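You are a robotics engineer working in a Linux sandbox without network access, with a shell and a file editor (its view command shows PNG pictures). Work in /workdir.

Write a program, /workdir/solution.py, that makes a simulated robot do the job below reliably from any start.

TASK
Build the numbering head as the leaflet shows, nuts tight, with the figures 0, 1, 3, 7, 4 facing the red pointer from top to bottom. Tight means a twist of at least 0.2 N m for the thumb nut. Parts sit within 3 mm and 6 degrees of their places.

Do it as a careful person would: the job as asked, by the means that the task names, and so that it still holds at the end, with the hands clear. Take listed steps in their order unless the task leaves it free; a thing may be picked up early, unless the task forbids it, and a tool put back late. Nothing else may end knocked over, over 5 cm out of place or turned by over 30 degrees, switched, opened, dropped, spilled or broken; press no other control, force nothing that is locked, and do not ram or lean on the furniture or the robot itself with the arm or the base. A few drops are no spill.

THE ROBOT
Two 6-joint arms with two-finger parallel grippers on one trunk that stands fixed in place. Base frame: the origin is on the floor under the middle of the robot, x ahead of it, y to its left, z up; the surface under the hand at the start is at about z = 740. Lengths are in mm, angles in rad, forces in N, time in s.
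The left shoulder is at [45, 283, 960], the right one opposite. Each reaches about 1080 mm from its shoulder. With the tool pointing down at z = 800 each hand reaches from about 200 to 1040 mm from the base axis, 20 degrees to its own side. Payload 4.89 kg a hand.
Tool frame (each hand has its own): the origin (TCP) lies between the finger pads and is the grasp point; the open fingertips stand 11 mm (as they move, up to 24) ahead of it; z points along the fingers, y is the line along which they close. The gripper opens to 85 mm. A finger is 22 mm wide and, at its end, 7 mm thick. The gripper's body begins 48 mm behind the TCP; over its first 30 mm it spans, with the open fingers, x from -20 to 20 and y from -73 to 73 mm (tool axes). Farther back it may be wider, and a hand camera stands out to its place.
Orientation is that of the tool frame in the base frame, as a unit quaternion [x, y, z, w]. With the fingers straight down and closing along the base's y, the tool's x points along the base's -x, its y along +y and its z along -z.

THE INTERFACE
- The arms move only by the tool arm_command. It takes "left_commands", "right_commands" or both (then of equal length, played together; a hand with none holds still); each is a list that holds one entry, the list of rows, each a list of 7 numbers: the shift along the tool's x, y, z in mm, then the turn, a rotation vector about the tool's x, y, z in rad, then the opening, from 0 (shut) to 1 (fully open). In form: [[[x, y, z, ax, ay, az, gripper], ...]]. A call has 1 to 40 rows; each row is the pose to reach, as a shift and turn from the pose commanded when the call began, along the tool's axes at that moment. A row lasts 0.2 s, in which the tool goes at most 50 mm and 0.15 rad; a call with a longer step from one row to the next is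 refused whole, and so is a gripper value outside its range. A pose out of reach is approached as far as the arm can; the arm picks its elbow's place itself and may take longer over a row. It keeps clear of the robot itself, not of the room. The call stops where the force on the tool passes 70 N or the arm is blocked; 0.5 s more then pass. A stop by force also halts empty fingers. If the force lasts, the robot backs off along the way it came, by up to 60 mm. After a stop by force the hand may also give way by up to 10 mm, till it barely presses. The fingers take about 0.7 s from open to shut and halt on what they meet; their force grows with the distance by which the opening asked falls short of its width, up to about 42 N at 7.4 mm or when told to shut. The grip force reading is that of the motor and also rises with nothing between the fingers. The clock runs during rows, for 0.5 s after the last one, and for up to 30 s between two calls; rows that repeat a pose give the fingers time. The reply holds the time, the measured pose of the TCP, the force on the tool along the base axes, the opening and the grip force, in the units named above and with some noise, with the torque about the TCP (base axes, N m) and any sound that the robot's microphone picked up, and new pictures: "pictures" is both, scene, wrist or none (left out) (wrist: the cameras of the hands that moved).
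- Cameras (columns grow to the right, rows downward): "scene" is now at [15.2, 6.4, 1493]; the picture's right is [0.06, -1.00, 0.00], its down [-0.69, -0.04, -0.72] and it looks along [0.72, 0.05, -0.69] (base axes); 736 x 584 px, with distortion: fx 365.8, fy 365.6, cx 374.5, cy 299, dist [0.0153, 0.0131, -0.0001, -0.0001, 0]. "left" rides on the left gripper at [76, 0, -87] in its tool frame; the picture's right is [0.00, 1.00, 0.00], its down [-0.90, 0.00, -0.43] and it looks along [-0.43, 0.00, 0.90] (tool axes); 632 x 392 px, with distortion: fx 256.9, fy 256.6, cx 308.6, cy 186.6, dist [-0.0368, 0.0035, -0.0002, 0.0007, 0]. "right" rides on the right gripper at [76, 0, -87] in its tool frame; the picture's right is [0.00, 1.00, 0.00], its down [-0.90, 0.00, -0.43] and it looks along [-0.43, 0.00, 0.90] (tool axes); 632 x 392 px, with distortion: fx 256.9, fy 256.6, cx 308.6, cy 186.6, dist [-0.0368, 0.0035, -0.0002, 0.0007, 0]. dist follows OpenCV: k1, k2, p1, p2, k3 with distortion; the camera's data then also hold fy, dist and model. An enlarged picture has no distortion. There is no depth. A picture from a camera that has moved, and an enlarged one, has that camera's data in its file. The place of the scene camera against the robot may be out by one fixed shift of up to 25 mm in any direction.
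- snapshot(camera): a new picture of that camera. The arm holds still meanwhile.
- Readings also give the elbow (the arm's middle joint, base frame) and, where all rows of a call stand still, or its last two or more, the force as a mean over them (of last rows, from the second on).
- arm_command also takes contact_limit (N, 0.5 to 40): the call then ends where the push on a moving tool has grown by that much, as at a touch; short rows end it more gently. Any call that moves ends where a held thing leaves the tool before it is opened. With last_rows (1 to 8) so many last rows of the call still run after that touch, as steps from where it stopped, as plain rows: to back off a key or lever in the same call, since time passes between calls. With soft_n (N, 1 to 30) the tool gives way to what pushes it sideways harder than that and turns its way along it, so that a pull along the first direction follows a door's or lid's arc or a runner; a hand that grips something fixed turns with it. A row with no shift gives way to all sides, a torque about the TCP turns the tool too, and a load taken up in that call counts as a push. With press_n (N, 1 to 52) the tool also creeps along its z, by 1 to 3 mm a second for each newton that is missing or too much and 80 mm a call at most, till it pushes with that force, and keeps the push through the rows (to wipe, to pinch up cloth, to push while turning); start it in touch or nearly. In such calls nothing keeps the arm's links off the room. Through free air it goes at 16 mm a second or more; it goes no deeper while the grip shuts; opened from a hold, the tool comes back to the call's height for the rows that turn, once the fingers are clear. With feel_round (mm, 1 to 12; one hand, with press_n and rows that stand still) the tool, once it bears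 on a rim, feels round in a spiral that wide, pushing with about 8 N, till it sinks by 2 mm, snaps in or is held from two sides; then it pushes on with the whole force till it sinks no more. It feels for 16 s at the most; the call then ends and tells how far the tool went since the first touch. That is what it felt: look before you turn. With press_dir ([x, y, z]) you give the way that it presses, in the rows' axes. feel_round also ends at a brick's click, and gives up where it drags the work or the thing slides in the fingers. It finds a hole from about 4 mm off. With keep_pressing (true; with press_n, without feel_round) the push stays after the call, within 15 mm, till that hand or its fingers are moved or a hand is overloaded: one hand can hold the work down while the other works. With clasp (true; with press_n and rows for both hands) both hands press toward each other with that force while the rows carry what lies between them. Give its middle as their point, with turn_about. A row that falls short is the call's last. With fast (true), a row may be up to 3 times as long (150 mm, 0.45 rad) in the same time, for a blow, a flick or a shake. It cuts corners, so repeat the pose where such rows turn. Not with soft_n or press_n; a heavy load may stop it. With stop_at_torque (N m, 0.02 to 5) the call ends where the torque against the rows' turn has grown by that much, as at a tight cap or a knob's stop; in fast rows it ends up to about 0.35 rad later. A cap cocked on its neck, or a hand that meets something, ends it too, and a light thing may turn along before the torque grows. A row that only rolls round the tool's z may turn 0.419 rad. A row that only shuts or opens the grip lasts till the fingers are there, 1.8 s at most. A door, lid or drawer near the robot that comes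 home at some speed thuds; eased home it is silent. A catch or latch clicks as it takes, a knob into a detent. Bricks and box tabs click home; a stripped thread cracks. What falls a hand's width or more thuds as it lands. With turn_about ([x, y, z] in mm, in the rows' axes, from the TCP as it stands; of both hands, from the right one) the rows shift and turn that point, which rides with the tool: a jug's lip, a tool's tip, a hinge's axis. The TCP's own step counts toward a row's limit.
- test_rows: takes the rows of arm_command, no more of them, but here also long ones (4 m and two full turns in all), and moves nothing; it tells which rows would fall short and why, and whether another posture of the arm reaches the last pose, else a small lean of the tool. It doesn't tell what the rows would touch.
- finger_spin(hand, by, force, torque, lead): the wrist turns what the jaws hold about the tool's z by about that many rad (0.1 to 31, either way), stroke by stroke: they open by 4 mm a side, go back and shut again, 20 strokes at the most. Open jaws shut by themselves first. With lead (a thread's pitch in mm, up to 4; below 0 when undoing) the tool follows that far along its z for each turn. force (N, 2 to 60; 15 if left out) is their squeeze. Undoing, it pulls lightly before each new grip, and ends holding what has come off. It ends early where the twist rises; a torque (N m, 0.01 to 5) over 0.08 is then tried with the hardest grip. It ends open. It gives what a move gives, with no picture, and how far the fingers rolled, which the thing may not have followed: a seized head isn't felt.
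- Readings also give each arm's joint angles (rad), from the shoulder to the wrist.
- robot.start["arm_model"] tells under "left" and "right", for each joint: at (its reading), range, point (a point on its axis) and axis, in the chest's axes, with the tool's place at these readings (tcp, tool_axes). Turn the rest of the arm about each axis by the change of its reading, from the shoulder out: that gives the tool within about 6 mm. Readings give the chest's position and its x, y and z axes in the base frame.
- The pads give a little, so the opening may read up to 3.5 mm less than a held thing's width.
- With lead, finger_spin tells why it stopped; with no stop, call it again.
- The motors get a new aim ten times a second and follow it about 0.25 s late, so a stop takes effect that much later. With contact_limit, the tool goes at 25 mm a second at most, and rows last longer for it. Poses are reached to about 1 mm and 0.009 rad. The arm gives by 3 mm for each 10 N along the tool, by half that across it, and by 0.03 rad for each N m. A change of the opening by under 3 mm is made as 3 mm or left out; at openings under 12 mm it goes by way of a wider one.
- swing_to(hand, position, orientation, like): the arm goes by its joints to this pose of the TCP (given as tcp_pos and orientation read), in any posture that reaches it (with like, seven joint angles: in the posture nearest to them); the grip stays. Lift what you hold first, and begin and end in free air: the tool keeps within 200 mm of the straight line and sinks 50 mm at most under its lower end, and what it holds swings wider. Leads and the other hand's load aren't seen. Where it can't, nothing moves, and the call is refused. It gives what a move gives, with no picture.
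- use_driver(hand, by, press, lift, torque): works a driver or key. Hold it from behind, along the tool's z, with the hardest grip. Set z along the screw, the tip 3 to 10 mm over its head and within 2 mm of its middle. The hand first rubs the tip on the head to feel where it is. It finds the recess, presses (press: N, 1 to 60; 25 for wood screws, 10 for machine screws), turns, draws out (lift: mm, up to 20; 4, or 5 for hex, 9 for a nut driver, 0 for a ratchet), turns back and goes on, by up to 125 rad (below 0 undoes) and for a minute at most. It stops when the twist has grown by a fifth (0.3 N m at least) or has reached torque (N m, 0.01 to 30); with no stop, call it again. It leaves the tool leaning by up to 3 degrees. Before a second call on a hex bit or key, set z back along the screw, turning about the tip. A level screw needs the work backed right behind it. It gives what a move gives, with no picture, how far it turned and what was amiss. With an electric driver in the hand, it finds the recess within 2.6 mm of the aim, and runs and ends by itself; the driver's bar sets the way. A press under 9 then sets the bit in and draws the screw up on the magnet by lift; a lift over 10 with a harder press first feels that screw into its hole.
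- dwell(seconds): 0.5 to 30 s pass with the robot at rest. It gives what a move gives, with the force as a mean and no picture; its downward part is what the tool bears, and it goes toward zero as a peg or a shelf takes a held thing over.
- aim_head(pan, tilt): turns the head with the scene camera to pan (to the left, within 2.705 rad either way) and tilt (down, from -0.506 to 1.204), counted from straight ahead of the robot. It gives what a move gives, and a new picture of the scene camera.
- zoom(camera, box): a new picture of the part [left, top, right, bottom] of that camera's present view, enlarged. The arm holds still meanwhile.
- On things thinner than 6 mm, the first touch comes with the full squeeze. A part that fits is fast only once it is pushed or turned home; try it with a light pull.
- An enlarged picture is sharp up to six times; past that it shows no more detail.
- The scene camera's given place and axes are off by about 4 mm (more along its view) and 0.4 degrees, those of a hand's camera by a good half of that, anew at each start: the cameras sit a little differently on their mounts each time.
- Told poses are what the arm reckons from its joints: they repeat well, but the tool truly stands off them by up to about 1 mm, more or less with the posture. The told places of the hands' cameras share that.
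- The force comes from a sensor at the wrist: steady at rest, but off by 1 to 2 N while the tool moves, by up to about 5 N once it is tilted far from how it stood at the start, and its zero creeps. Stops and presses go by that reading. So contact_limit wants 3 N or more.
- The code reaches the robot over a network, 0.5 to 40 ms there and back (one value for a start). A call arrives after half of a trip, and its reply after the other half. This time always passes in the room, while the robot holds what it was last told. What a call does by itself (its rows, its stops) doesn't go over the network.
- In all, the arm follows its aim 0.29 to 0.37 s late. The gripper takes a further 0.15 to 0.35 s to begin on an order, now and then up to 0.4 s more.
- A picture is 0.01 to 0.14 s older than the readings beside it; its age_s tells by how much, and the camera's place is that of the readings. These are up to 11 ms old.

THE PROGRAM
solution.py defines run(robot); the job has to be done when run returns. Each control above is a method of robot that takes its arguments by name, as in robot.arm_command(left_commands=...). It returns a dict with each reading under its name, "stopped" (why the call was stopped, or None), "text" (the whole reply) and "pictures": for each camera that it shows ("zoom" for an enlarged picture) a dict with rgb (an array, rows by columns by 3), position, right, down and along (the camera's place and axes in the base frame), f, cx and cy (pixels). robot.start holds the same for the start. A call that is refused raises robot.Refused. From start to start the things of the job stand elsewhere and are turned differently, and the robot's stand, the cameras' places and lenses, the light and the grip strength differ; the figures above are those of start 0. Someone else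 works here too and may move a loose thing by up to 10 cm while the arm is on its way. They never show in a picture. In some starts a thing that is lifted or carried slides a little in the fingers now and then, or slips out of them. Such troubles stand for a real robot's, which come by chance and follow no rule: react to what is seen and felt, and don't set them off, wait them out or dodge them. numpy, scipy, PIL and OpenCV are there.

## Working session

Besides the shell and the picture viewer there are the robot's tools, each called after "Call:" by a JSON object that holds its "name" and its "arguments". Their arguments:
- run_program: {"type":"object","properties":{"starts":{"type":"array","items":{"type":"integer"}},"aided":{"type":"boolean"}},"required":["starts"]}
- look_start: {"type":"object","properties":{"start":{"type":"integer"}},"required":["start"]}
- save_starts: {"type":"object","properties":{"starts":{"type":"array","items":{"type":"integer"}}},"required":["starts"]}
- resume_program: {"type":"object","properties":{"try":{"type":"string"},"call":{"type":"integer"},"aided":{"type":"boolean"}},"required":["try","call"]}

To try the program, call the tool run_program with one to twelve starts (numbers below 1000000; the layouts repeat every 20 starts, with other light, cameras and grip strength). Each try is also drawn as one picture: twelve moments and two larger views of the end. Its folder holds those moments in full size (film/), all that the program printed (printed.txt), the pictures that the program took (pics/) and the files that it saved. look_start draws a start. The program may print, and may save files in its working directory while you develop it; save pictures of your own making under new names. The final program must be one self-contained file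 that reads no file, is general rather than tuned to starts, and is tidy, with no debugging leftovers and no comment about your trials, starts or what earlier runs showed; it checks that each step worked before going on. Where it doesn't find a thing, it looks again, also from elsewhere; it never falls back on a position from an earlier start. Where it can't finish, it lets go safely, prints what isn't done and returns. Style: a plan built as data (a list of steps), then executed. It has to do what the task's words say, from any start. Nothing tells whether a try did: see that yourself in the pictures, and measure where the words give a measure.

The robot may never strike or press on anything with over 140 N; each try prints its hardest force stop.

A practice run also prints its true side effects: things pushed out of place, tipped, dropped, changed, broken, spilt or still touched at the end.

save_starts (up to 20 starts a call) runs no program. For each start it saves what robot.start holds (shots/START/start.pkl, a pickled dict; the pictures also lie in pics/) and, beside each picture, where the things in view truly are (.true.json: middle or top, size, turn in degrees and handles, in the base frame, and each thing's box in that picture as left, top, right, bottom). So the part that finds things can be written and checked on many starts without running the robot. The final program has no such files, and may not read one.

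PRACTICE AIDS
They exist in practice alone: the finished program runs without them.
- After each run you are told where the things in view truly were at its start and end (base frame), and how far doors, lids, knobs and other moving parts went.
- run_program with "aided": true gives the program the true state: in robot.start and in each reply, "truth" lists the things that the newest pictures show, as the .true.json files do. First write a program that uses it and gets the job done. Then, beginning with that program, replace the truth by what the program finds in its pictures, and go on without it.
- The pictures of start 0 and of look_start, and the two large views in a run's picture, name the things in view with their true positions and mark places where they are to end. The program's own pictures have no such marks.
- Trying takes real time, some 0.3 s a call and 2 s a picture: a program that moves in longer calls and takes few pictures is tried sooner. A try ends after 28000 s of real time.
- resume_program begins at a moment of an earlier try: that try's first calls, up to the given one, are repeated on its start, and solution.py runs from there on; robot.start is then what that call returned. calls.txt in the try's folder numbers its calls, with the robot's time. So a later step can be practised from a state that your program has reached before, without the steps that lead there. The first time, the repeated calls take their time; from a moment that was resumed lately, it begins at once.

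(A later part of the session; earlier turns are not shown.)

Call:
{"name": "run_program", "arguments": {"starts": [3,15,6,1,4,8,19,12]}}

```text
start 3: the program ran to its end; ended at 335 s after 168 calls; force stops 0; side effects: none; picture: runs/040_start3/film.png
truly, at the start (base frame, mm): numbering head base middle [900.0, 110.0, 805.0], turned 93.0 degrees; spacer ring middle [776.0, -177.0, 758.0], turned -112.0 degrees; figure disc middle [856.0, -49.0, 746.0], turned -83.0 degrees; spacer ring middle [832.0, -199.0, 758.0], turned -112.0 degrees; figure disc middle [831.0, 489.0, 746.0], turned 41.0 degrees; spacer ring middle [887.0, -221.0, 758.0], turned -112.0 degrees; figure disc middle [855.0, 243.0, 746.0], turned 35.0 degrees; spacer ring middle [943.0, -244.0, 758.0], turned -112.0 degrees; figure disc middle [868.0, 378.0, 746.0], turned 100.0 degrees; spacer ring middle [999.0, -266.0, 758.0], turned -112.0 degrees; figure disc middle [984.0, 448.0, 746.0], turned -87.0 degrees; distance sleeve middle [949.0, -85.0, 795.0], turned -98.0 degrees; top cheek middle [717.0, 88.0, 744.0], turned -151.0 degrees; thumb nut middle [828.0, -359.0, 747.0], turned -147.0 degrees; thumb nut middle [764.0, -102.0, 747.0], turned -109.0 degrees
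truly, at the end (base frame, mm): numbering head base middle [878.0, 115.0, 805.0], turned 86.0 degrees; spacer ring middle [871.0, 8.0, 742.0], turned -109.0 degrees; figure disc middle [856.0, -49.0, 746.0], turned -83.0 degrees; spacer ring middle [892.0, 115.0, 760.0], turned -86.0 degrees; figure disc middle [892.0, 115.0, 769.0], turned -46.0 degrees; spacer ring middle [887.0, -221.0, 758.0], turned -112.0 degrees; figure disc middle [855.0, 243.0, 746.0], turned 35.0 degrees; spacer ring middle [943.0, -244.0, 758.0], turned -112.0 degrees; figure disc middle [868.0, 378.0, 746.0], turned 100.0 degrees; spacer ring middle [999.0, -266.0, 758.0], turned -112.0 degrees; figure disc middle [984.0, 448.0, 746.0], turned -87.0 degrees; distance sleeve middle [949.0, -85.0, 795.0], turned -98.0 degrees; top cheek middle [717.0, 88.0, 744.0], turned -151.0 degrees; thumb nut middle [828.0, -359.0, 747.0], turned -147.0 degrees; thumb nut middle [764.0, -102.0, 747.0], turned -109.0 degrees
put on the ring under figure 4: let go on purpose
put on the disc with figure 4: let go on purpose
put on the disc with figure 4: the figure disc can't be turned where it is
put on the disc with figure 4: the figure disc can't be turned where it is
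put on the disc with figure 4: the figure disc can't be turned where it is
put on the disc with figure 4: the figure disc can't be turned where it is
put on the disc with figure 4: the figure disc can't be turned where it is
put on the disc with figure 4: the figure disc can't be turned where it is
Not done: put on the disc with figure 4; put on the ring under figure 7; put on the disc with figure 7; put on the ring under figure 3; put on the disc with figure 3; put on the ring under figure 1; put on the disc with figure 1; put on the ring under figure 0; put on the disc with figure 0; put on the sleeve; check the top disc; put on the top cheek; put on the rear nut; tighten the rear nut; put on the front nut; tighten the front nut

start 15: the program ran to its end; ended at 4527 s after 1273 calls; force stops 0; side effects: none; picture: runs/040_start15/film.png
truly, at the start (base frame, mm): numbering head base middle [738.0, -63.0, 805.0], turned 112.0 degrees; spacer ring middle [740.0, -344.0, 758.0], turned -96.0 degrees; figure disc middle [872.0, -30.0, 746.0], turned -158.0 degrees; spacer ring middle [800.0, -350.0, 758.0], turned -96.0 degrees; figure disc middle [744.0, 105.0, 746.0], turned -116.0 degrees; spacer ring middle [860.0, -356.0, 758.0], turned -96.0 degrees; figure disc middle [852.0, 378.0, 746.0], turned 174.0 degrees; spacer ring middle [919.0, -362.0, 758.0], turned -96.0 degrees; figure disc middle [836.0, 177.0, 746.0], turned 38.0 degrees; spacer ring middle [979.0, -368.0, 758.0], turned -96.0 degrees; figure disc middle [708.0, 229.0, 746.0], turned 168.0 degrees; distance sleeve middle [883.0, -161.0, 795.0], turned -62.0 degrees; top cheek middle [667.0, -349.0, 744.0], turned 178.0 degrees; thumb nut middle [1085.0, -389.0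, 747.0], turned 30.0 degrees; thumb nut middle [786.0, -218.0, 747.0], turned -90.0 degrees; spacer board middle [860.0, -356.0, 748.0], turned -96.0 degrees
truly, at the end (base frame, mm): numbering head base middle [702.0, -67.0, 805.0], turned 102.0 degrees; spacer ring middle [715.0, -64.0, 760.0], turned -122.0 degrees; figure disc middle [715.0, -64.0, 823.0], turned 65.0 degrees; spacer ring middle [715.0, -64.0, 778.0], turned 78.0 degrees; figure disc middle [715.0, -64.0, 769.0], turned -44.0 degrees; spacer ring middle [715.0, -64.0, 796.0], turned -112.0 degrees; figure disc middle [715.0, -64.0, 805.0], turned -7.0 degrees; spacer ring middle [715.0, -64.0, 814.0], turned 71.0 degrees; figure disc middle [716.0, -64.0, 787.0], turned -152.0 degrees; spacer ring middle [715.0, -64.0, 832.0], turned 155.0 degrees; figure disc middle [715.0, -64.0, 841.0], turned 102.0 degrees; distance sleeve middle [806.0, -172.0, 748.0], turned 27.0 degrees; top cheek middle [667.0, -349.0, 744.0], turned 178.0 degrees; thumb nut middle [1085.0, -389.0, 747.0], turned 30.0 degrees; thumb nut middle [786.0, -218.0, 747.0], turned -90.0 degrees
put on the ring under figure 4: let go on purpose
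put on the disc with figure 4: let go on purpose
put on the disc with figure 4: the figure disc isn't where it was
put on the ring under figure 7: let go on purpose
put on the disc with figure 7: let go on purpose
put on the ring under figure 3: let go on purpose
put on the disc with figure 3: let go on purpose
put on the ring under figure 1: let go on purpose
put on the disc with figure 1: let go on purpose
put on the ring under figure 0: let go on purpose
put on the disc with figure 0: let go on purpose
put on the disc with figure 0: the figure disc isn't where it was
put on the disc with figure 0: the figure disc isn't where it was
put on the disc with figure 0: the figure disc isn't where it was
put on the disc with figure 0: the figure disc isn't where it was
put on the disc with figure 0: the figure disc isn't where it was
put on the sleeve: let go on purpose
put on the sleeve: the distance sleeve isn't where it was
put on the sleeve: the distance sleeve isn't where it was
put on the sleeve: the distance sleeve isn't where it was
put on the sleeve: the distance sleeve isn't where it was
put on the sleeve: the distance sleeve isn't where it was
put on the sleeve: the distance sleeve isn't where it was
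Not done: put on the sleeve; check the top disc; put on the top cheek; put on the rear nut; tighten the rear nut; put on the front nut; tighten the front nut

start 6: the program ran to its end; ended at 2419 s after 865 calls; force stops 0; side effects: none; picture: runs/040_start6/film.png
truly, at the start (base frame, mm): numbering head base middle [760.0, -130.0, 805.0], turned 99.0 degrees; spacer ring middle [698.0, -271.0, 758.0], turned -89.0 degrees; figure disc middle [869.0, 34.0, 746.0], turned -90.0 degrees; spacer ring middle [758.0, -270.0, 758.0], turned -89.0 degrees; figure disc middle [785.0, 143.0, 746.0], turned -56.0 degrees; spacer ring middle [818.0, -270.0, 758.0], turned -89.0 degrees; figure disc middle [864.0, 282.0, 746.0], turned 116.0 degrees; spacer ring middle [878.0, -269.0, 758.0], turned -89.0 degrees; figure disc middle [711.0, 313.0, 746.0], turned -112.0 degrees; spacer ring middle [938.0, -268.0, 758.0], turned -89.0 degrees; figure disc middle [1016.0, 323.0, 746.0], turned -51.0 degrees; distance sleeve middle [878.0, -101.0, 795.0], turned -94.0 degrees; top cheek middle [769.0, 7.0, 744.0], turned -99.0 degrees; thumb nut middle [640.0, -340.0, 747.0], turned 74.0 degrees; thumb nut middle [801.0, -372.0, 747.0], turned 91.0 degrees; spacer board middle [818.0, -270.0, 748.0], turned -89.0 degrees
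truly, at the end (base frame, mm): numbering head base middle [760.0, -130.0, 805.0], turned 99.0 degrees; spacer ring middle [774.0, -128.0, 760.0], turned -68.0 degrees; figure disc middle [774.0, 5.0, 754.0], turned 97.0 degrees; spacer ring middle [774.0, -128.0, 778.0], turned -65.0 degrees; figure disc middle [773.0, -128.0, 769.0], turned -45.0 degrees; spacer ring middle [774.0, -128.0, 796.0], turned -92.0 degrees; figure disc middle [773.0, -128.0, 787.0], turned -153.0 degrees; spacer ring middle [773.0, -128.0, 814.0], turned -3.0 degrees; figure disc middle [774.0, -128.0, 823.0], turned 65.0 degrees; spacer ring middle [773.0, -128.0, 832.0], turned -82.0 degrees; figure disc middle [774.0, -128.0, 805.0], turned -9.0 degrees; distance sleeve middle [878.0, -101.0, 795.0], turned -94.0 degrees; top cheek middle [769.0, 8.0, 744.0], turned -99.0 degrees; thumb nut middle [640.0, -340.0, 747.0], turned 74.0 degrees; thumb nut middle [801.0, -372.0, 747.0], turned 91.0 degrees
put on the ring under figure 4: let go on purpose
put on the disc with figure 4: let go on purpose
put on the ring under figure 7: let go on purpose
put on the disc with figure 7: let go on purpose
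put on the ring under figure 3: let go on purpose
put on the disc with figure 3: let go on purpose
put on the ring under figure 1: let go on purpose
put on the disc with figure 1: let go on purpose
put on the ring under figure 0: let go on purpose
put on the disc with figure 0: let go on purpose
put on the disc with figure 0: the figure disc isn't where it was
put on the disc with figure 0: the figure disc isn't where it was
put on the disc with figure 0: the figure disc isn't where it was
put on the disc with figure 0: the figure disc isn't where it was
put on the disc with figure 0: the figure disc isn't where it was
put on the disc with figure 0: the figure disc isn't where it was
Not done: put on the disc with figure 0; put on the sleeve; check the top disc; put on the top cheek; put on the rear nut; tighten the rear nut; put on the front nut; tighten the front nut

start 1: the program ran to its end; ended at 2348 s after 953 calls; force stops 0; side effects: none; picture: runs/040_start1/film.png
truly, at the start (base frame, mm): numbering head base middle [850.0, -42.0, 805.0], turned -100.0 degrees; spacer ring middle [717.0, -270.0, 758.0], turned -91.0 degrees; figure disc middle [844.0, 90.0, 746.0], turned -28.0 degrees; spacer ring middle [777.0, -271.0, 758.0], turned -91.0 degrees; figure disc middle [727.0, 260.0, 746.0], turned 82.0 degrees; spacer ring middle [837.0, -272.0, 758.0], turned -91.0 degrees; figure disc middle [901.0, 213.0, 746.0], turned 34.0 degrees; spacer ring middle [897.0, -273.0, 758.0], turned -91.0 degrees; figure disc middle [879.0, 300.0, 746.0], turned -143.0 degrees; spacer ring middle [957.0, -274.0, 758.0], turned -91.0 degrees; figure disc middle [844.0, 411.0, 746.0], turned 117.0 degrees; distance sleeve middle [921.0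, -158.0, 795.0], turned -96.0 degrees; top cheek middle [819.0, -153.0, 744.0], turned 96.0 degrees; thumb nut middle [1038.0, -416.0, 747.0], turned -56.0 degrees; thumb nut middle [1026.0, -294.0, 747.0], turned -4.0 degrees
truly, at the end (base frame, mm): numbering head base middle [827.0, -54.0, 805.0], turned -92.0 degrees; spacer ring middle [813.0, -54.0, 814.0], turned -101.0 degrees; figure disc middle [813.0, -54.0, 823.0], turned -128.0 degrees; spacer ring middle [813.0, -54.0, 760.0], turned -91.0 degrees; figure disc middle [813.0, -53.0, 769.0], turned 125.0 degrees; spacer ring middle [813.0, -54.0, 778.0], turned -121.0 degrees; figure disc middle [813.0, -53.0, 841.0], turned -92.0 degrees; figure disc middle [814.0, -53.0, 805.0], turned 160.0 degrees; figure disc middle [813.0, -54.0, 787.0], turned 15.0 degrees; distance sleeve middle [867.0, -55.0, 803.0], turned -87.0 degrees; top cheek middle [840.0, -55.0, 851.0], turned 89.0 degrees; thumb nut middle [867.0, -55.0, 863.0], turned -124.0 degrees; thumb nut middle [813.0, -54.0, 862.0], turned 55.0 degrees
put on the ring under figure 4: let go on purpose
put on the disc with figure 4: let go on purpose
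put on the ring under figure 7: let go on purpose
put on the disc with figure 7: let go on purpose
put on the ring under figure 3: let go on purpose
put on the disc with figure 3: let go on purpose
put on the ring under figure 1: let go on purpose
put on the disc with figure 1: let go on purpose
put on the ring under figure 0: let go on purpose
put on the ring under figure 0: the right arm was stopped: stopped in row 3 (right hand): the held thing left the tool; the commanded pose is now the measured one
put on the disc with figure 0: the figure disc isn't where it was
put on the disc with figure 0: let go on purpose
put on the sleeve: let go on purpose
put on the top cheek: let go on purpose
put on the rear nut: let go on purpose
put on the rear nut: the thumb nut isn't on its post
put on the rear nut: the thumb nut isn't on its post
put on the rear nut: the thumb nut isn't where it was
put on the front nut: let go on purpose
The numbering head is built and both nuts are tight.

start 4: the program ran to its end; ended at 1518 s after 678 calls; force stops 0; side effects: nh disc2 was dropped, not set down; nh cheek was dropped, not set down; nh sleeve was dropped, not set down; nh disc3 was dropped, not set down; picture: runs/040_start4/film.png
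truly, at the start (base frame, mm): numbering head base middle [790.0, -7.0, 805.0], turned 110.0 degrees; spacer ring middle [787.0, -244.0, 758.0], turned -89.0 degrees; figure disc middle [747.0, 494.0, 746.0], turned -117.0 degrees; spacer ring middle [847.0, -243.0, 758.0], turned -89.0 degrees; figure disc middle [761.0, 338.0, 746.0], turned -179.0 degrees; spacer ring middle [907.0, -242.0, 758.0], turned -89.0 degrees; figure disc middle [718.0, 219.0, 746.0], turned -121.0 degrees; spacer ring middle [967.0, -242.0, 758.0], turned -89.0 degrees; figure disc middle [892.0, 511.0, 746.0], turned -24.0 degrees; spacer ring middle [1027.0, -241.0, 758.0], turned -89.0 degrees; figure disc middle [805.0, 262.0, 746.0], turned -135.0 degrees; distance sleeve middle [813.0, -142.0, 795.0], turned -75.0 degrees; top cheek middle [938.0, -335.0, 744.0], turned -62.0 degrees; thumb nut middle [915.0, -117.0, 747.0], turned -91.0 degrees; thumb nut middle [805.0, -342.0, 747.0], turned -10.0 degrees
truly, at the end (base frame, mm): numbering head base middle [790.0, -7.0, 805.0], turned 110.0 degrees; spacer ring middle [803.0, -3.0, 832.0], turned 40.0 degrees; figure disc middle [803.0, -3.0, 769.0], turned -35.0 degrees; spacer ring middle [803.0, -3.0, 760.0], turned -91.0 degrees; figure disc middle [803.0, -3.0, 787.0], turned -142.0 degrees; spacer ring middle [802.0, -3.0, 778.0], turned -82.0 degrees; figure disc middle [803.0, -2.0, 841.0], turned 109.0 degrees; spacer ring middle [803.0, -2.0, 796.0], turned -93.0 degrees; figure disc middle [802.0, -3.0, 823.0], turned 74.0 degrees; figure disc middle [803.0, -2.0, 805.0], turned 2.0 degrees; distance sleeve middle [752.0, -21.0, 803.0], turned -16.0 degrees; top cheek middle [777.0, -11.0, 851.0], turned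 110.0 degrees; thumb nut middle [803.0, -3.0, 862.0], turned -100.0 degrees; thumb nut middle [752.0, -21.0, 863.0], turned -71.0 degrees
put on the ring under figure 4: let go on purpose
put on the disc with figure 4: let go on purpose
put on the ring under figure 7: let go on purpose
put on the disc with figure 7: let go on purpose
put on the ring under figure 3: let go on purpose
put on the disc with figure 3: let go on purpose
put on the ring under figure 1: let go on purpose
put on the disc with figure 1: let go on purpose
put on the ring under figure 0: let go on purpose
put on the disc with figure 0: let go on purpose
put on the sleeve: let go on purpose
put on the top cheek: let go on purpose
put on the rear nut: let go on purpose
put on the front nut: let go on purpose
The numbering head is built and both nuts are tight.

start 8: the program ran to its end; ended at 2801 s after 1003 calls; force stops 0; side effects: nh disc1 was dropped, not set down; nh sleeve was dropped, not set down; nh cheek was dropped, not set down; picture: runs/040_start8/film.png
truly, at the start (base frame, mm): numbering head base middle [807.0, 50.0, 805.0], turned -79.0 degrees; spacer ring middle [791.0, -223.0, 758.0], turned -87.0 degrees; figure disc middle [715.0, 316.0, 746.0], turned -132.0 degrees; spacer ring middle [851.0, -220.0, 758.0], turned -87.0 degrees; figure disc middle [667.0, 50.0, 746.0], turned 121.0 degrees; spacer ring middle [911.0, -217.0, 758.0], turned -87.0 degrees; figure disc middle [764.0, 191.0, 746.0], turned 160.0 degrees; spacer ring middle [971.0, -213.0, 758.0], turned -87.0 degrees; figure disc middle [772.0, 401.0, 746.0], turned -126.0 degrees; spacer ring middle [1031.0, -210.0, 758.0], turned -87.0 degrees; figure disc middle [630.0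, 323.0, 746.0], turned -161.0 degrees; distance sleeve middle [827.0, -108.0, 795.0], turned -70.0 degrees; top cheek middle [668.0, -149.0, 744.0], turned -58.0 degrees; thumb nut middle [725.0, -81.0, 747.0], turned -154.0 degrees; thumb nut middle [718.0, -290.0, 747.0], turned 37.0 degrees; peg stand middle [827.0, -108.0, 755.0], turned -70.0 degrees
truly, at the end (base frame, mm): numbering head base middle [807.0, 50.0, 805.0], turned -79.0 degrees; spacer ring middle [794.0, 48.0, 760.0], turned -61.0 degrees; figure disc middle [794.0, 48.0, 805.0], turned 173.0 degrees; spacer ring middle [794.0, 47.0, 814.0], turned -67.0 degrees; figure disc middle [794.0, 48.0, 787.0], turned 28.0 degrees; figure disc middle [794.0, 48.0, 841.0], turned -79.0 degrees; figure disc middle [794.0, 47.0, 823.0], turned -115.0 degrees; figure disc middle [794.0, 48.0, 769.0], turned 136.0 degrees; distance sleeve middle [846.0, 58.0, 803.0], turned 78.0 degrees; top cheek middle [819.0, 52.0, 851.0], turned -79.0 degrees; thumb nut middle [794.0, 48.0, 862.0], turned 56.0 degrees; thumb nut middle [847.0, 58.0, 863.0], turned 7.0 degrees
put on the ring under figure 4: let go on purpose
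put on the disc with figure 4: let go on purpose
put on the ring under figure 7: let go on purpose
put on the disc with figure 7: the figure disc isn't where it was
put on the disc with figure 7: let go on purpose
put on the ring under figure 3: let go on purpose
put on the disc with figure 3: let go on purpose
put on the ring under figure 1: let go on purpose
put on the disc with figure 1: let go on purpose
put on the ring under figure 0: let go on purpose
put on the disc with figure 0: let go on purpose
put on the disc with figure 0: the figure disc isn't where it was
put on the disc with figure 0: the figure disc isn't where it was
put on the sleeve: let go on purpose
put on the sleeve: the base isn't where it was
put on the top cheek: let go on purpose
put on the rear nut: let go on purpose
put on the front nut: the thumb nut isn't where it was
put on the front nut: the thumb nut isn't where it was
put on the front nut: let go on purpose
The numbering head is built and both nuts are tight.

start 19: the program ran to its end; ended at 2303 s after 925 calls; force stops 0; side effects: none; picture: runs/040_start19/film.png
truly, at the start (base frame, mm): numbering head base middle [738.0, -29.0, 805.0], turned -102.0 degrees; spacer ring middle [756.0, -310.0, 758.0], turned -88.0 degrees; figure disc middle [870.0, -92.0, 746.0], turned -108.0 degrees; spacer ring middle [816.0, -307.0, 758.0], turned -88.0 degrees; figure disc middle [952.0, 270.0, 746.0], turned -1.0 degrees; spacer ring middle [876.0, -305.0, 758.0], turned -88.0 degrees; figure disc middle [827.0, 191.0, 746.0], turned -80.0 degrees; spacer ring middle [936.0, -302.0, 758.0], turned -88.0 degrees; figure disc middle [872.0, 424.0, 746.0], turned 28.0 degrees; spacer ring middle [996.0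, -300.0, 758.0], turned -88.0 degrees; figure disc middle [770.0, 302.0, 746.0], turned -111.0 degrees; distance sleeve middle [876.0, -205.0, 795.0], turned -90.0 degrees; top cheek middle [933.0, -445.0, 744.0], turned 56.0 degrees; thumb nut middle [712.0, -176.0, 747.0], turned -148.0 degrees; thumb nut middle [799.0, -139.0, 747.0], turned 97.0 degrees; spacer board middle [876.0, -305.0, 748.0], turned -88.0 degrees
truly, at the end (base frame, mm): numbering head base middle [738.0, -29.0, 805.0], turned -102.0 degrees; spacer ring middle [724.0, -26.0, 760.0], turned -93.0 degrees; figure disc middle [724.0, -26.0, 823.0], turned -138.0 degrees; spacer ring middle [725.0, -26.0, 778.0], turned -46.0 degrees; figure disc middle [725.0, -26.0, 841.0], turned -102.0 degrees; spacer ring middle [724.0, -26.0, 832.0], turned -87.0 degrees; figure disc middle [725.0, -26.0, 787.0], turned 5.0 degrees; spacer ring middle [725.0, -26.0, 796.0], turned -87.0 degrees; figure disc middle [725.0, -26.0, 805.0], turned 151.0 degrees; figure disc middle [725.0, -26.0, 769.0], turned 114.0 degrees; distance sleeve middle [777.0, -36.0, 803.0], turned 82.0 degrees; top cheek middle [751.0, -31.0, 851.0], turned -102.0 degrees; thumb nut middle [777.0, -37.0, 863.0], turned -76.0 degrees; thumb nut middle [725.0, -26.0, 862.0], turned -119.0 degrees
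put on the ring under figure 4: let go on purpose
put on the disc with figure 4: let go on purpose
put on the ring under figure 7: let go on purpose
put on the disc with figure 7: let go on purpose
put on the ring under figure 3: let go on purpose
put on the disc with figure 3: let go on purpose
put on the ring under figure 1: let go on purpose
put on the disc with figure 1: the figure disc slipped out of the fingers
put on the ring under figure 0: let go on purpose
put on the disc with figure 0: the figure disc isn't where it was
put on the disc with figure 0: let go on purpose
put on the sleeve: let go on purpose
put on the sleeve: the distance sleeve slipped out of the fingers
put on the top cheek: let go on purpose
put on the top cheek: the top cheek slipped out of the fingers
put on the rear nut: let go on purpose
put on the front nut: the thumb nut slipped out of the fingers
put on the front nut: let go on purpose
put on the front nut: the thumb nut slipped out of the fingers
The numbering head is built and both nuts are tight.

start 12: the program ran to its end; ended at 4141 s after 1548 calls; force stops 0; side effects: none; picture: runs/040_start12/film.png
truly, at the start (base frame, mm): numbering head base middle [789.0, 65.0, 805.0], turned -7.0 degrees; spacer ring middle [645.0, -190.0, 758.0], turned -90.0 degrees; figure disc middle [728.0, 296.0, 746.0], turned 29.0 degrees; spacer ring middle [705.0, -189.0, 758.0], turned -90.0 degrees; figure disc middle [667.0, 517.0, 746.0], turned 82.0 degrees; spacer ring middle [765.0, -189.0, 758.0], turned -90.0 degrees; figure disc middle [862.0, 321.0, 746.0], turned 100.0 degrees; spacer ring middle [825.0, -189.0, 758.0], turned -90.0 degrees; figure disc middle [783.0, 186.0, 746.0], turned -39.0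 degrees; spacer ring middle [885.0, -189.0, 758.0], turned -90.0 degrees; figure disc middle [814.0, 552.0, 746.0], turned -15.0 degrees; distance sleeve middle [756.0, -104.0, 795.0], turned -65.0 degrees; top cheek middle [679.0, 88.0, 744.0], turned -156.0 degrees; thumb nut middle [790.0, -326.0, 747.0], turned -4.0 degrees; thumb nut middle [1062.0, -199.0, 747.0], turned -152.0 degrees; spacer board middle [765.0, -189.0, 748.0], turned -90.0 degrees
truly, at the end (base frame, mm): numbering head base middle [789.0, 65.0, 805.0], turned -7.0 degrees; spacer ring middle [788.0, 52.0, 814.0], turned -127.0 degrees; figure disc middle [787.0, 51.0, 787.0], turned 102.0 degrees; spacer ring middle [787.0, 51.0, 760.0], turned -37.0 degrees; figure disc middle [788.0, 52.0, 769.0], turned -150.0 degrees; spacer ring middle [787.0, 51.0, 832.0], turned -29.0 degrees; figure disc middle [787.0, 52.0, 841.0], turned -7.0 degrees; spacer ring middle [787.0, 52.0, 778.0], turned -134.0 degrees; figure disc middle [787.0, 52.0, 823.0], turned -43.0 degrees; spacer ring middle [788.0, 52.0, 796.0], turned -150.0 degrees; figure disc middle [788.0, 51.0, 805.0], turned -115.0 degrees; distance sleeve middle [793.0, 105.0, 803.0], turned -51.0 degrees; top cheek middle [790.0, 79.0, 852.0], turned 173.0 degrees; thumb nut middle [794.0, 105.0, 863.0], turned -62.0 degrees; thumb nut middle [687.0, 246.0, 747.0], turned -54.0 degrees
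put on the ring under figure 4: let go on purpose
put on the disc with figure 4: let go on purpose
put on the ring under figure 7: let go on purpose
put on the disc with figure 7: let go on purpose
put on the ring under figure 3: let go on purpose
put on the disc with figure 3: let go on purpose
put on the disc with figure 3: the figure disc slipped out of the fingers
put on the ring under figure 1: let go on purpose
put on the disc with figure 1: let go on purpose
put on the ring under figure 0: let go on purpose
put on the disc with figure 0: the figure disc slipped out of the fingers
put on the disc with figure 0: the figure disc isn't where it was
put on the disc with figure 0: let go on purpose
put on the disc with figure 0: the figure disc isn't where it was
put on the sleeve: let go on purpose
put on the top cheek: let go on purpose
put on the rear nut: let go on purpose
put on the front nut: let go on purpose
put on the front nut: no way to bring the thumb nut to its post
put on the front nut: no way to bring the thumb nut to its post
put on the front nut: no way to bring the thumb nut to its post
put on the front nut: no way to bring the thumb nut to its post
put on the front nut: no way to bring the thumb nut to its post
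put on the front nut: the thumb nut slipped out of the fingers
Not done: put on the front nut; tighten the front nut
```

```bash
cd /workdir && cp dev/final.py solution.py; grep -v ' base base\| read \| survey \|newcomers' runs/040_start3/log.txt | sed -n '/STEP put on the disc with figure 4/,$p' | cut -c1-200 | head -24; echo; grep -v ' base base\| read \| seat \|newcomers' runs/040_start6/log.txt | sed -n '/STEP put on the disc with figure 0/,$p' | sed 's/survey.*board[^]]*\]/survey/' | cut -c1-250 | sed -n 8,34p
```

```text
77 t151 STEP put on the disc with figure 4
77 t151 grasp left [834.2  490.92 763.14  -0.02   0.  ] 64.80 True
83 t168 part disc[830.3  488.16 749.36] y-49.1 a[0. 0.] 0.85
83 t168 grasp left [830.3  488.16 763.7   -1.17   0.  ] 64.80 True
85 t172 part disc[831.02 488.93 749.14] y-49.1 a[0. 0.] 0.89
85 t172 grasp left [831.02 488.93 763.48  -1.17   0.  ] 64.80 True
87 t177 grip [ 0.48 -0.63  0.12] 46.80 [0.3, -0.7, 0.5]
89 t182 DROP figure disc 17 26 [854.06 215.74 845.63  -2.9   -0.01]
90 t184 TROUBLE let go on purpose
96 t191 grasp left [855.41 202.88 763.14  -1.21   0.  ] 64.80 True
100 t204 plain disc[857.6  198.59 747.85] y5.5 a[-0.8 -0.6] 0.37 any disc[855.58 204.13 757.16] y-78.2 a[ 0.1 19.5] 0.85
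100 t204 part disc[855.58 204.13 757.16] y-152.4 a[ -0.1 -19.5] 0.81
100 t204 grasp left [855.58 204.13 771.5   -1.57   0.  ] 64.80 True
102 t215 part disc[856.03 203.99 757.21] y-152.2 a[  0.  -19.5] 0.91
102 t215 grasp left [856.03 203.99 771.55  -1.57   0.  ] 64.80 True
104 t220 grip [-0.03  0.11  0.95] 48.00 [-0.3, -0.7, 0.5]
108 t225 held disc[-0.1   0.28 15.3 ] y-117.9 a[-19.3   0.2] 0.93 disc[-0.13  0.   15.29] y-117.9 a[-19.4   0.3]
110 t227 over [  0.11  -0.17 112.53]
111 t230 lowered 837.73 [ 0.21  0.33 74.73] [0.1, -0.4, 0.3]
115 t232 seat disc[891.75 114.93 771.96] y-136.2 a[0.2 0.2] 0.78 disc[892.05 114.75 769.5 ] y-147.7 a[0. 0.]
115 t232 TROUBLE the figure disc can't be turned where it is
126 t252 seat disc[891.85 113.46 772.25] y-136.1 a[-0.1 -0.1] 0.71 disc[891.58 113.26 769.5 ] y-147.6 a[0. 0.]
126 t252 TROUBLE the figure disc can't be turned where it is
136 t271 seat disc[891.94 113.61 771.96] y-136.0 a[-0.1 -0.1] 0.71 disc[891.61 113.26 769.5 ] y-147.5 a[0. 0.]

414 t770 DROP figure disc 32 33 [ 752.88 -107.64  916.48    2.36   -0.  ]
415 t772 TROUBLE let go on purpose
420 t777 survey y0.4 a[0. 0.] disc[781.05   6.2  746.5 ] y8.8 a[0. 0.] nut[ 638.3  -341.72  747.  ] y0.3 a[0. 0.] nut[ 799.77 -374.14  747.  ] y0.1 a[0. 0.] sleeve[ 877.74 -101.48  795.  ] y-1.7 a[0. 0.]
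424 t788 grasp right [781.05   6.2  763.14   1.1    0.  ] 64.80 True
427 t793 plain disc[775.36   5.74 751.06] y11.8 a[-1.  -1.5] 0.40 any disc[775.8    6.67 749.82] y22.2 a[-3.8 -4.9] 0.47
427 t793 part disc[775.8    6.67 749.82] y22.2 a[-3.8 -4.9] 0.43
427 t793 grasp right [775.8    6.67 764.16   0.91   0.  ] 64.80 True
429 t800 plain disc[775.72   6.23 751.03] y34.0 a[-1.3 -4.7] 0.42 any disc[775.1    6.15 754.48] y-101.2 a[ -4.6 -14.8] 0.33
429 t800 part disc[775.72   6.23 751.03] y34.0 a[-1.3 -4.7] 0.42
429 t800 TROUBLE the figure disc isn't where it was
435 t810 survey y0.4 a[0. 0.] disc[780.96   6.28 746.5 ] y9.1 a[0. 0.] nut[ 638.37 -341.73  747.  ] y0.3 a[0. 0.] nut[ 799.85 -374.21  747.  ] y0.1 a[0. 0.] sleeve[ 877.64 -101.49  795.  ] y-1.6 a[0. 0.]
439 t821 grasp right [780.96   6.28 763.14   1.1    0.  ] 64.80 True
442 t826 plain disc[774.92   5.87 751.12] y13.7 a[-0.5 -1.4] 0.38 any disc[775.01   6.62 750.25] y6.2 a[-0.4 -5.1] 0.53
442 t826 part disc[775.01   6.62 750.25] y6.2 a[-0.4 -5.1] 0.49
442 t826 grasp right [775.01   6.62 764.59   1.49   0.  ] 64.80 True
444 t833 plain disc[775.32   8.15 749.23] y2.3 a[-3.8 -6.9] 0.41 any disc[774.49   7.19 752.67] y-80.0 a[-0.6 13. ] 0.33
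444 t833 part disc[775.32   8.15 749.23] y2.3 a[-3.8 -6.9] 0.41
444 t833 TROUBLE the figure disc isn't where it was
450 t844 survey y0.4 a[0. 0.] disc[781.13   6.31 746.5 ] y9.3 a[0. 0.] nut[ 638.33 -341.8   747.  ] y0.3 a[0. 0.] nut[ 799.92 -374.27  747.  ] y0.1 a[0. 0.] sleeve[ 877.74 -101.49  795.  ] y-1.6 a[0. 0.]
459 t860 survey y0.4 a[0. 0.] disc[780.85   6.26 746.5 ] y3.0 a[0. 0.] nut[ 638.33 -341.7   747.  ] y0.3 a[0. 0.] nut[ 799.77 -374.13  747.  ] y0.1 a[0. 0.] sleeve[ 877.58 -101.42  795.  ] y-1.7 a[0. 0.]
463 t872 plain disc[1129.58 -344.35  746.25] y-12.8 a[0.2 0. ] 0.09 any disc[1120.02 -368.02  759.04] y-0.9 a[-37.5  -1. ] 0.07
463 t872 part disc[1129.58 -344.35  746.25] y-12.8 a[-0. -0.] 0.09
469 t894 plain disc[1108.59  633.76  747.1 ] y-13.7 a[-0.2  0.1] 0.17 any disc[1126.36  670.43  763.08] y-76.0 a[-37.   43.8] 0.20
469 t894 part disc[1108.59  633.76  747.1 ] y-13.7 a[-0. -0.] 0.17
474 t913 plain disc[1156.18 -234.1   746.73] y-1.2 a[0.4 0.3] 0.09 any disc[1119.7  -244.42  758.78] y0.5 a[36.8 -1.4] 0.06
474 t913 part disc[1156.18 -234.1   746.73] y-1.2 a[-0. -0.] 0.09
476 t922 plain disc[ 761.75 -139.17  764.85] y-17.2 a[-0.4 -0.1] 0.23 any disc[ 727.49 -188.05  781.41] y-109.9 a[  9.5 -56.5] 0.36
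```

```bash
cd /workdir && ls && ls runs | tail -20 && wc -l dev/p*.py && cmp dev/final.py solution.py && echo same
```

```text
build.sh
cam.py
dev
lay.py
pics
runs
sheet.py
shots
solution.py
start0
036_start103
036_start52
036_start53
036_start55
036_start56
036_start57
036_start59
036_start60
036_start61
036_start62
038_start61
039_start61
040_start1
040_start12
040_start15
040_start19
040_start3
040_start4
040_start6
040_start8
   17 dev/p1_head.py
   42 dev/p2_geom.py
  239 dev/p3_shapes.py
  214 dev/p4_vision.py
  157 dev/p5_survey.py
  245 dev/p6_arm.py
  418 dev/p7_bench.py
  239 dev/p8_plan.py
  413 dev/p9_job.py
 1984 total
same
```

```bash
cd /workdir && cat dev/p1_head.py dev/p2_geom.py dev/p3_shapes.py
```

```text
"""Builds the numbering head: five rings and figure discs, sleeve, cheek, two nuts.

Things are first found with the head camera, then measured with a hand camera by
fitting their known outlines to the picture.  A tool pose is [x, y, z, yaw, tilt]:
yaw turns about the vertical, tilt about the line along which the fingers close.
Lengths are in mm, angles in rad.
"""
from collections.abc import Callable
from copy import copy
from dataclasses import dataclass, field, replace
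from functools import cached_property, lru_cache, partial
from itertools import combinations, product

import cv2
import numpy as np
from scipy.spatial.transform import Rotation

# ---------------------------------------------------------------- geometry

UP = np.array([0.0, 0.0, 1.0])
norm = np.linalg.norm


class Trouble(Exception):
    """A step did not go as planned; the table has to be looked at again."""


def unit(vector):
    return vector / norm(vector, axis=-1, keepdims=True)


def wrap(angle):
    return (angle + np.pi) % (2 * np.pi) - np.pi


def heading(angle):
    return np.array([np.cos(angle), np.sin(angle), 0.0])


def bearing(vector):
    return np.arctan2(vector[1], vector[0])


def turn(rotation_vector):
    return cv2.Rodrigues(np.asarray(rotation_vector, float))[0]


def tool_axes(pose):
    """The tool's axes as columns; with tilt > 0 the fingers lean away from the camera."""
    ahead = heading(pose[3])
    along = np.sin(pose[4]) * ahead - np.cos(pose[4]) * UP
    across = -np.cos(pose[4]) * ahead - np.sin(pose[4]) * UP
    return np.column_stack([across, heading(pose[3] + np.pi / 2), along])


def shifted(pose, shift):
    return np.concatenate([pose[:3] + shift, pose[3:]])


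# ---------------------------------------------------------------- the parts

def circle(radius, count=48):
    angles = np.arange(count) * 2 * np.pi / count
    return radius * np.column_stack([np.cos(angles), np.sin(angles)])


def polygon(corners, spacing):
    """The outline through the corners, with points put in between."""
    corners = np.asarray(corners, float)
    return np.vstack([np.linspace(a, b, int(np.ceil(norm(b - a) / spacing)), endpoint=False)
                      for a, b in zip(corners, np.roll(corners, -1, axis=0))])


def rectangle(length, width, spacing):
    return polygon(np.array([[1, 1], [-1, 1], [-1, -1], [1, -1]]) * [length / 2, width / 2], spacing)


def at_height(outline, z):
    return np.column_stack([outline, np.full(len(outline), float(z))])


def sides(outline, z):
    """Middle points and directions of the pieces of a closed outline."""
    start = at_height(outline, z)
    end = np.roll(start, -1, axis=0)
    return (start + end) / 2, unit(end - start)


def uprights(xy, low, high):
    """Points and directions along a line parallel to z."""
    heights = np.arange(low + 1, high - 0.5, 2.0)
    return np.array([[*xy, z] for z in heights]).reshape(-1, 3), np.tile(UP, (len(heights), 1))


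def prism_edges(outline, low, high, eye):
    """The rims and the outermost upright edges of a prism, as far as they are seen from eye."""
    found = []
    for sign, z in ((1, high), (-1, low)):
        points, along = sides(outline, z)
        facing = np.sum((eye - points) * np.cross(along, UP), axis=1) > 0
        seen = facing | (sign * (eye[2] - z) > 0)
        found.append((points[seen], along[seen]))
    return found + [uprights(corner, low, high) for corner in outline[facing != np.roll(facing, 1)]]


def joined(edges):
    return tuple(np.vstack(column) for column in zip(*edges))


@dataclass(eq=False)
class Shape:
    """A prism about z, centred on its origin; its lowest part may be a narrower foot.

    slide tells how far it can sink between the pads and still be held.
    """
    name: str
    outline: np.ndarray
    height: float
    width: float
    colour: str
    holes: tuple = ()
    faces: int = 0
    foot: float = 0.0
    slide: float = 0.0
    one_way_up: bool = False

    def edges(self, eye):
        """Points and directions of the edges that can be seen from eye."""
        top, under = self.height / 2, self.foot - self.height / 2
        found = prism_edges(self.outline, under, top, eye)
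        if abs(eye[2]) - top > 0.25 * norm(eye):
            found += [sides(circle(radius, 32) + [x, 0], np.sign(eye[2]) * top) for x, radius in self.holes]
        if self.foot:
            points, along = joined(prism_edges(circle(FOOT_RADIUS, 32), -top, under, eye))
            passing = points + (eye - points) * (under - points[:, 2:]) / (eye[2] - points[:, 2:])
            in_sight = (points[:, 2] < under) & ((eye[2] < under) | (norm(passing[:, :2], axis=1) > self.width / 2))
            stands_out = (points @ eye > -top * eye[2]) | (-eye[2] < 0.6 * norm(eye))
            found.append((points[in_sight & stands_out], along[in_sight & stands_out]))
        return joined(found)

    def corners(self):
        return np.vstack([at_height(self.outline, sign * self.height / 2) for sign in (1, -1)])

    def gap_to(self, points):
        """The distance from the box round it to the nearest of the points."""
        return norm(np.maximum(abs(points) - [*self.outline.max(axis=0), self.height / 2], 0), axis=1).min()

    @cached_property
    def skin(self):
        """Points all over its top and sides, for keeping clear of it."""
        spacing = max(4.0, self.width / 30)
        x, y = np.meshgrid(*(np.arange(-limit, limit, spacing) for limit in self.outline.max(axis=0)))
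        inside = [cv2.pointPolygonTest(np.float32(self.outline), xy, False) > 0 for xy in zip(x.flat, y.flat)]
        levels = np.linspace(self.height / 2, -self.height / 2, int(self.height / 6) + 1)
        return np.vstack([at_height(np.column_stack([x.flat, y.flat])[inside], self.height / 2)]
                         + [at_height(self.outline[::2], z) for z in levels])


class BaseShape(Shape):
    """The plate with its pointer and posts; x runs towards the pointer."""

    def edges(self, eye):
        top = self.height / 2
        points, along = sides(self.outline, top)
        outward = np.cross(along, UP)
        facing = np.sum((eye - points) * outward, axis=1) > 0
        core = points - FILLET * outward - UP * np.where(facing, self.height - FILLET, FILLET)[:, None]
        graze = unit(np.cross(along, eye - core))
        graze *= np.sign(np.sum(graze * (core - [0, 0, 0]), axis=1))[:, None]
        found = [(core + FILLET * graze, along), sides(polygon(POINTER, 2.0), top + 1)]
        tip = top + POST_HEIGHT
        for x, radius in POSTS.values():
            side = unit(np.cross(UP, eye - [x, 0, 0]))[:2]
            for sign in (1, -1):
                found.append(uprights([x, 0] + sign * radius * side, top + 20, tip - THREAD_LENGTH))
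                found.append(uprights([x, 0] + sign * THREAD_RADIUS * side, tip - THREAD_LENGTH, tip - 1))
            found.append(sides(circle(TIP_RADIUS, 24) + [x, 0], tip))
        return joined(found)


class StackedShape(BaseShape):
    """The base with the cheek on top of the stack."""

    def edges(self, eye):
        rim = sides(CHEEK.outline[::2] + [MIDWAY, 0], self.height / 2 + SLEEVE.height + CHEEK.height - 0.5)
        return joined([super().edges(eye), rim])


FILLET, FOOT_RADIUS = 3.5, 8.0
POINTER = [(41.0, 0.0), (60.0, -9.0), (60.0, 9.0)]
POSTS = {"front": (14.0, 5.0), "rear": (-40.0, 3.95)}
MIDWAY = -13.0
POST_HEIGHT, THREAD_LENGTH, THREAD_RADIUS, TIP_RADIUS = 111.0, 20.0, 4.0, 3.0

BASE = BaseShape("base", rectangle(130, 110, 4.0), 18, 110, "green")
STACKED_BASE = StackedShape("base", BASE.outline, BASE.height, BASE.width, BASE.colour)
RING = Shape("spacer ring", circle(13), 5, 26, "brass", ((0, 5.3),))
NUT = Shape("thumb nut", circle(13), 14, 26, "brass", ((0, 4.3),), foot=4, one_way_up=True)
SLEEVE = Shape("distance sleeve", circle(9), 90, 18, "black", ((0, 4.5),), slide=30)
CHEEK = Shape("top cheek", rectangle(86, 26, 2.5), 8, 26, "green", ((-27, 4.85), (27, 4.85)), faces=2)
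DISC = Shape("figure disc", polygon(circle(24.2, 20)[1::2], 2.5), 13, 46.8, "white", ((0, 5.3),), faces=10,
             one_way_up=True)
POST = Shape("post", circle(5, 16), POST_HEIGHT, 10, "steel")
BOARD = Shape("spacer board", rectangle(300, 60, 2.5), 8, 60, "wood")
RAIL = Shape("rail", rectangle(290, 14, 2.0), 8, 14, "wood")
STAND = Shape("peg stand", circle(35), 10, 70, "wood")
PEG = Shape("peg", circle(4, 16), 20, 8, "wood")
LEAFLET = Shape("leaflet", rectangle(298, 421, 6.0), 2, 421, "white")
COUNTS = {RING: 5, DISC: 5, SLEEVE: 1, CHEEK: 1, NUT: 2}

TABLE_Z = 740.0
PLATE_Z = TABLE_Z + BASE.height
TIP_Z = PLATE_Z + POST_HEIGHT
RAIL_Z = TABLE_Z + BOARD.height + RAIL.height
LEAFLET_LEAN = 0.48


@dataclass(eq=False)
class Thing:
    shape: Shape
    centre: np.ndarray
    axes: np.ndarray = field(default_factory=lambda: np.eye(3))

    @property
    def yaw(self):
        return bearing(self.axes[:, 0])

    @property
    def lean(self):
        return np.arccos(np.clip(self.axes[2, 2], -1, 1))

    @property
    def is_flat(self):
        return np.sin(self.lean) < 0.07

    @property
    def bottom(self):
        return self.corners()[:, 2].min()

    @property
    def top(self):
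        return self.corners()[:, 2].max()

    def place(self, points):
        return np.asarray(points, float) @ self.axes.T + self.centre

    def local(self, points):
        return (points - self.centre) @ self.axes

    def corners(self):
        return self.place(self.shape.corners())

    def distance(self, other):
        return norm((self.centre - other.centre)[:2])


def standing(shape, spot, floor=TABLE_Z, yaw=0.0):
    return Thing(shape, np.array([spot[0], spot[1], floor + shape.height / 2]), turn(yaw * UP))


def lying(shape, spot, floor, axes):
    thing = Thing(shape, np.array([spot[0], spot[1], 0.0]), axes)
    return Thing(shape, thing.centre + (floor - thing.bottom) * UP, axes)


def surroundings(thing, margin):
    """Points round a thing, at that distance from it."""
    return np.vstack([thing.corners() + margin * heading(angle) for angle in np.arange(4) * np.pi / 2])


@lru_cache
def ways_to_lie(shape):
    """Orientations, a few mm of outline apart, in which a fallen part may have come to rest."""
    step = min(0.35, 7 / norm(shape.corners(), axis=1).max())
    found = []
    for lean in np.linspace(0, np.pi, 2 * int(np.pi / 2 / step) + 1):
        if shape.one_way_up or lean < 1.6:
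            count = int(2 * np.pi * (1 if shape.faces == 2 else np.sin(lean)) / step) + 1
            yaws = np.arange(count) * 2 * np.pi / count if count > 1 or not shape.faces else (0, 0.21, 0.42)
            found += [turn(yaw * UP) @ turn([0, lean, 0]) for yaw in yaws]
    if shape is CHEEK:
        found = [axes for axes in found if axes[2, 2] > 0.7]
        found += [turn(yaw * UP) @ turn([roll, 0, 0]) for roll in (0.4, 0.8) for yaw in np.arange(0, 2 * np.pi, step)]
    return found


def overturned(thing):
    return Thing(thing.shape, thing.centre, thing.axes * [1, -1, -1])


def levelled(thing):
    """The thing quite flat if it nearly is, and counted as upright if either side may be up."""
    if not thing.is_flat:
        return thing
    flat = Thing(thing.shape, thing.centre, turn(thing.yaw * UP))
    return overturned(flat) if thing.shape.one_way_up and thing.lean > 1 else flat
```

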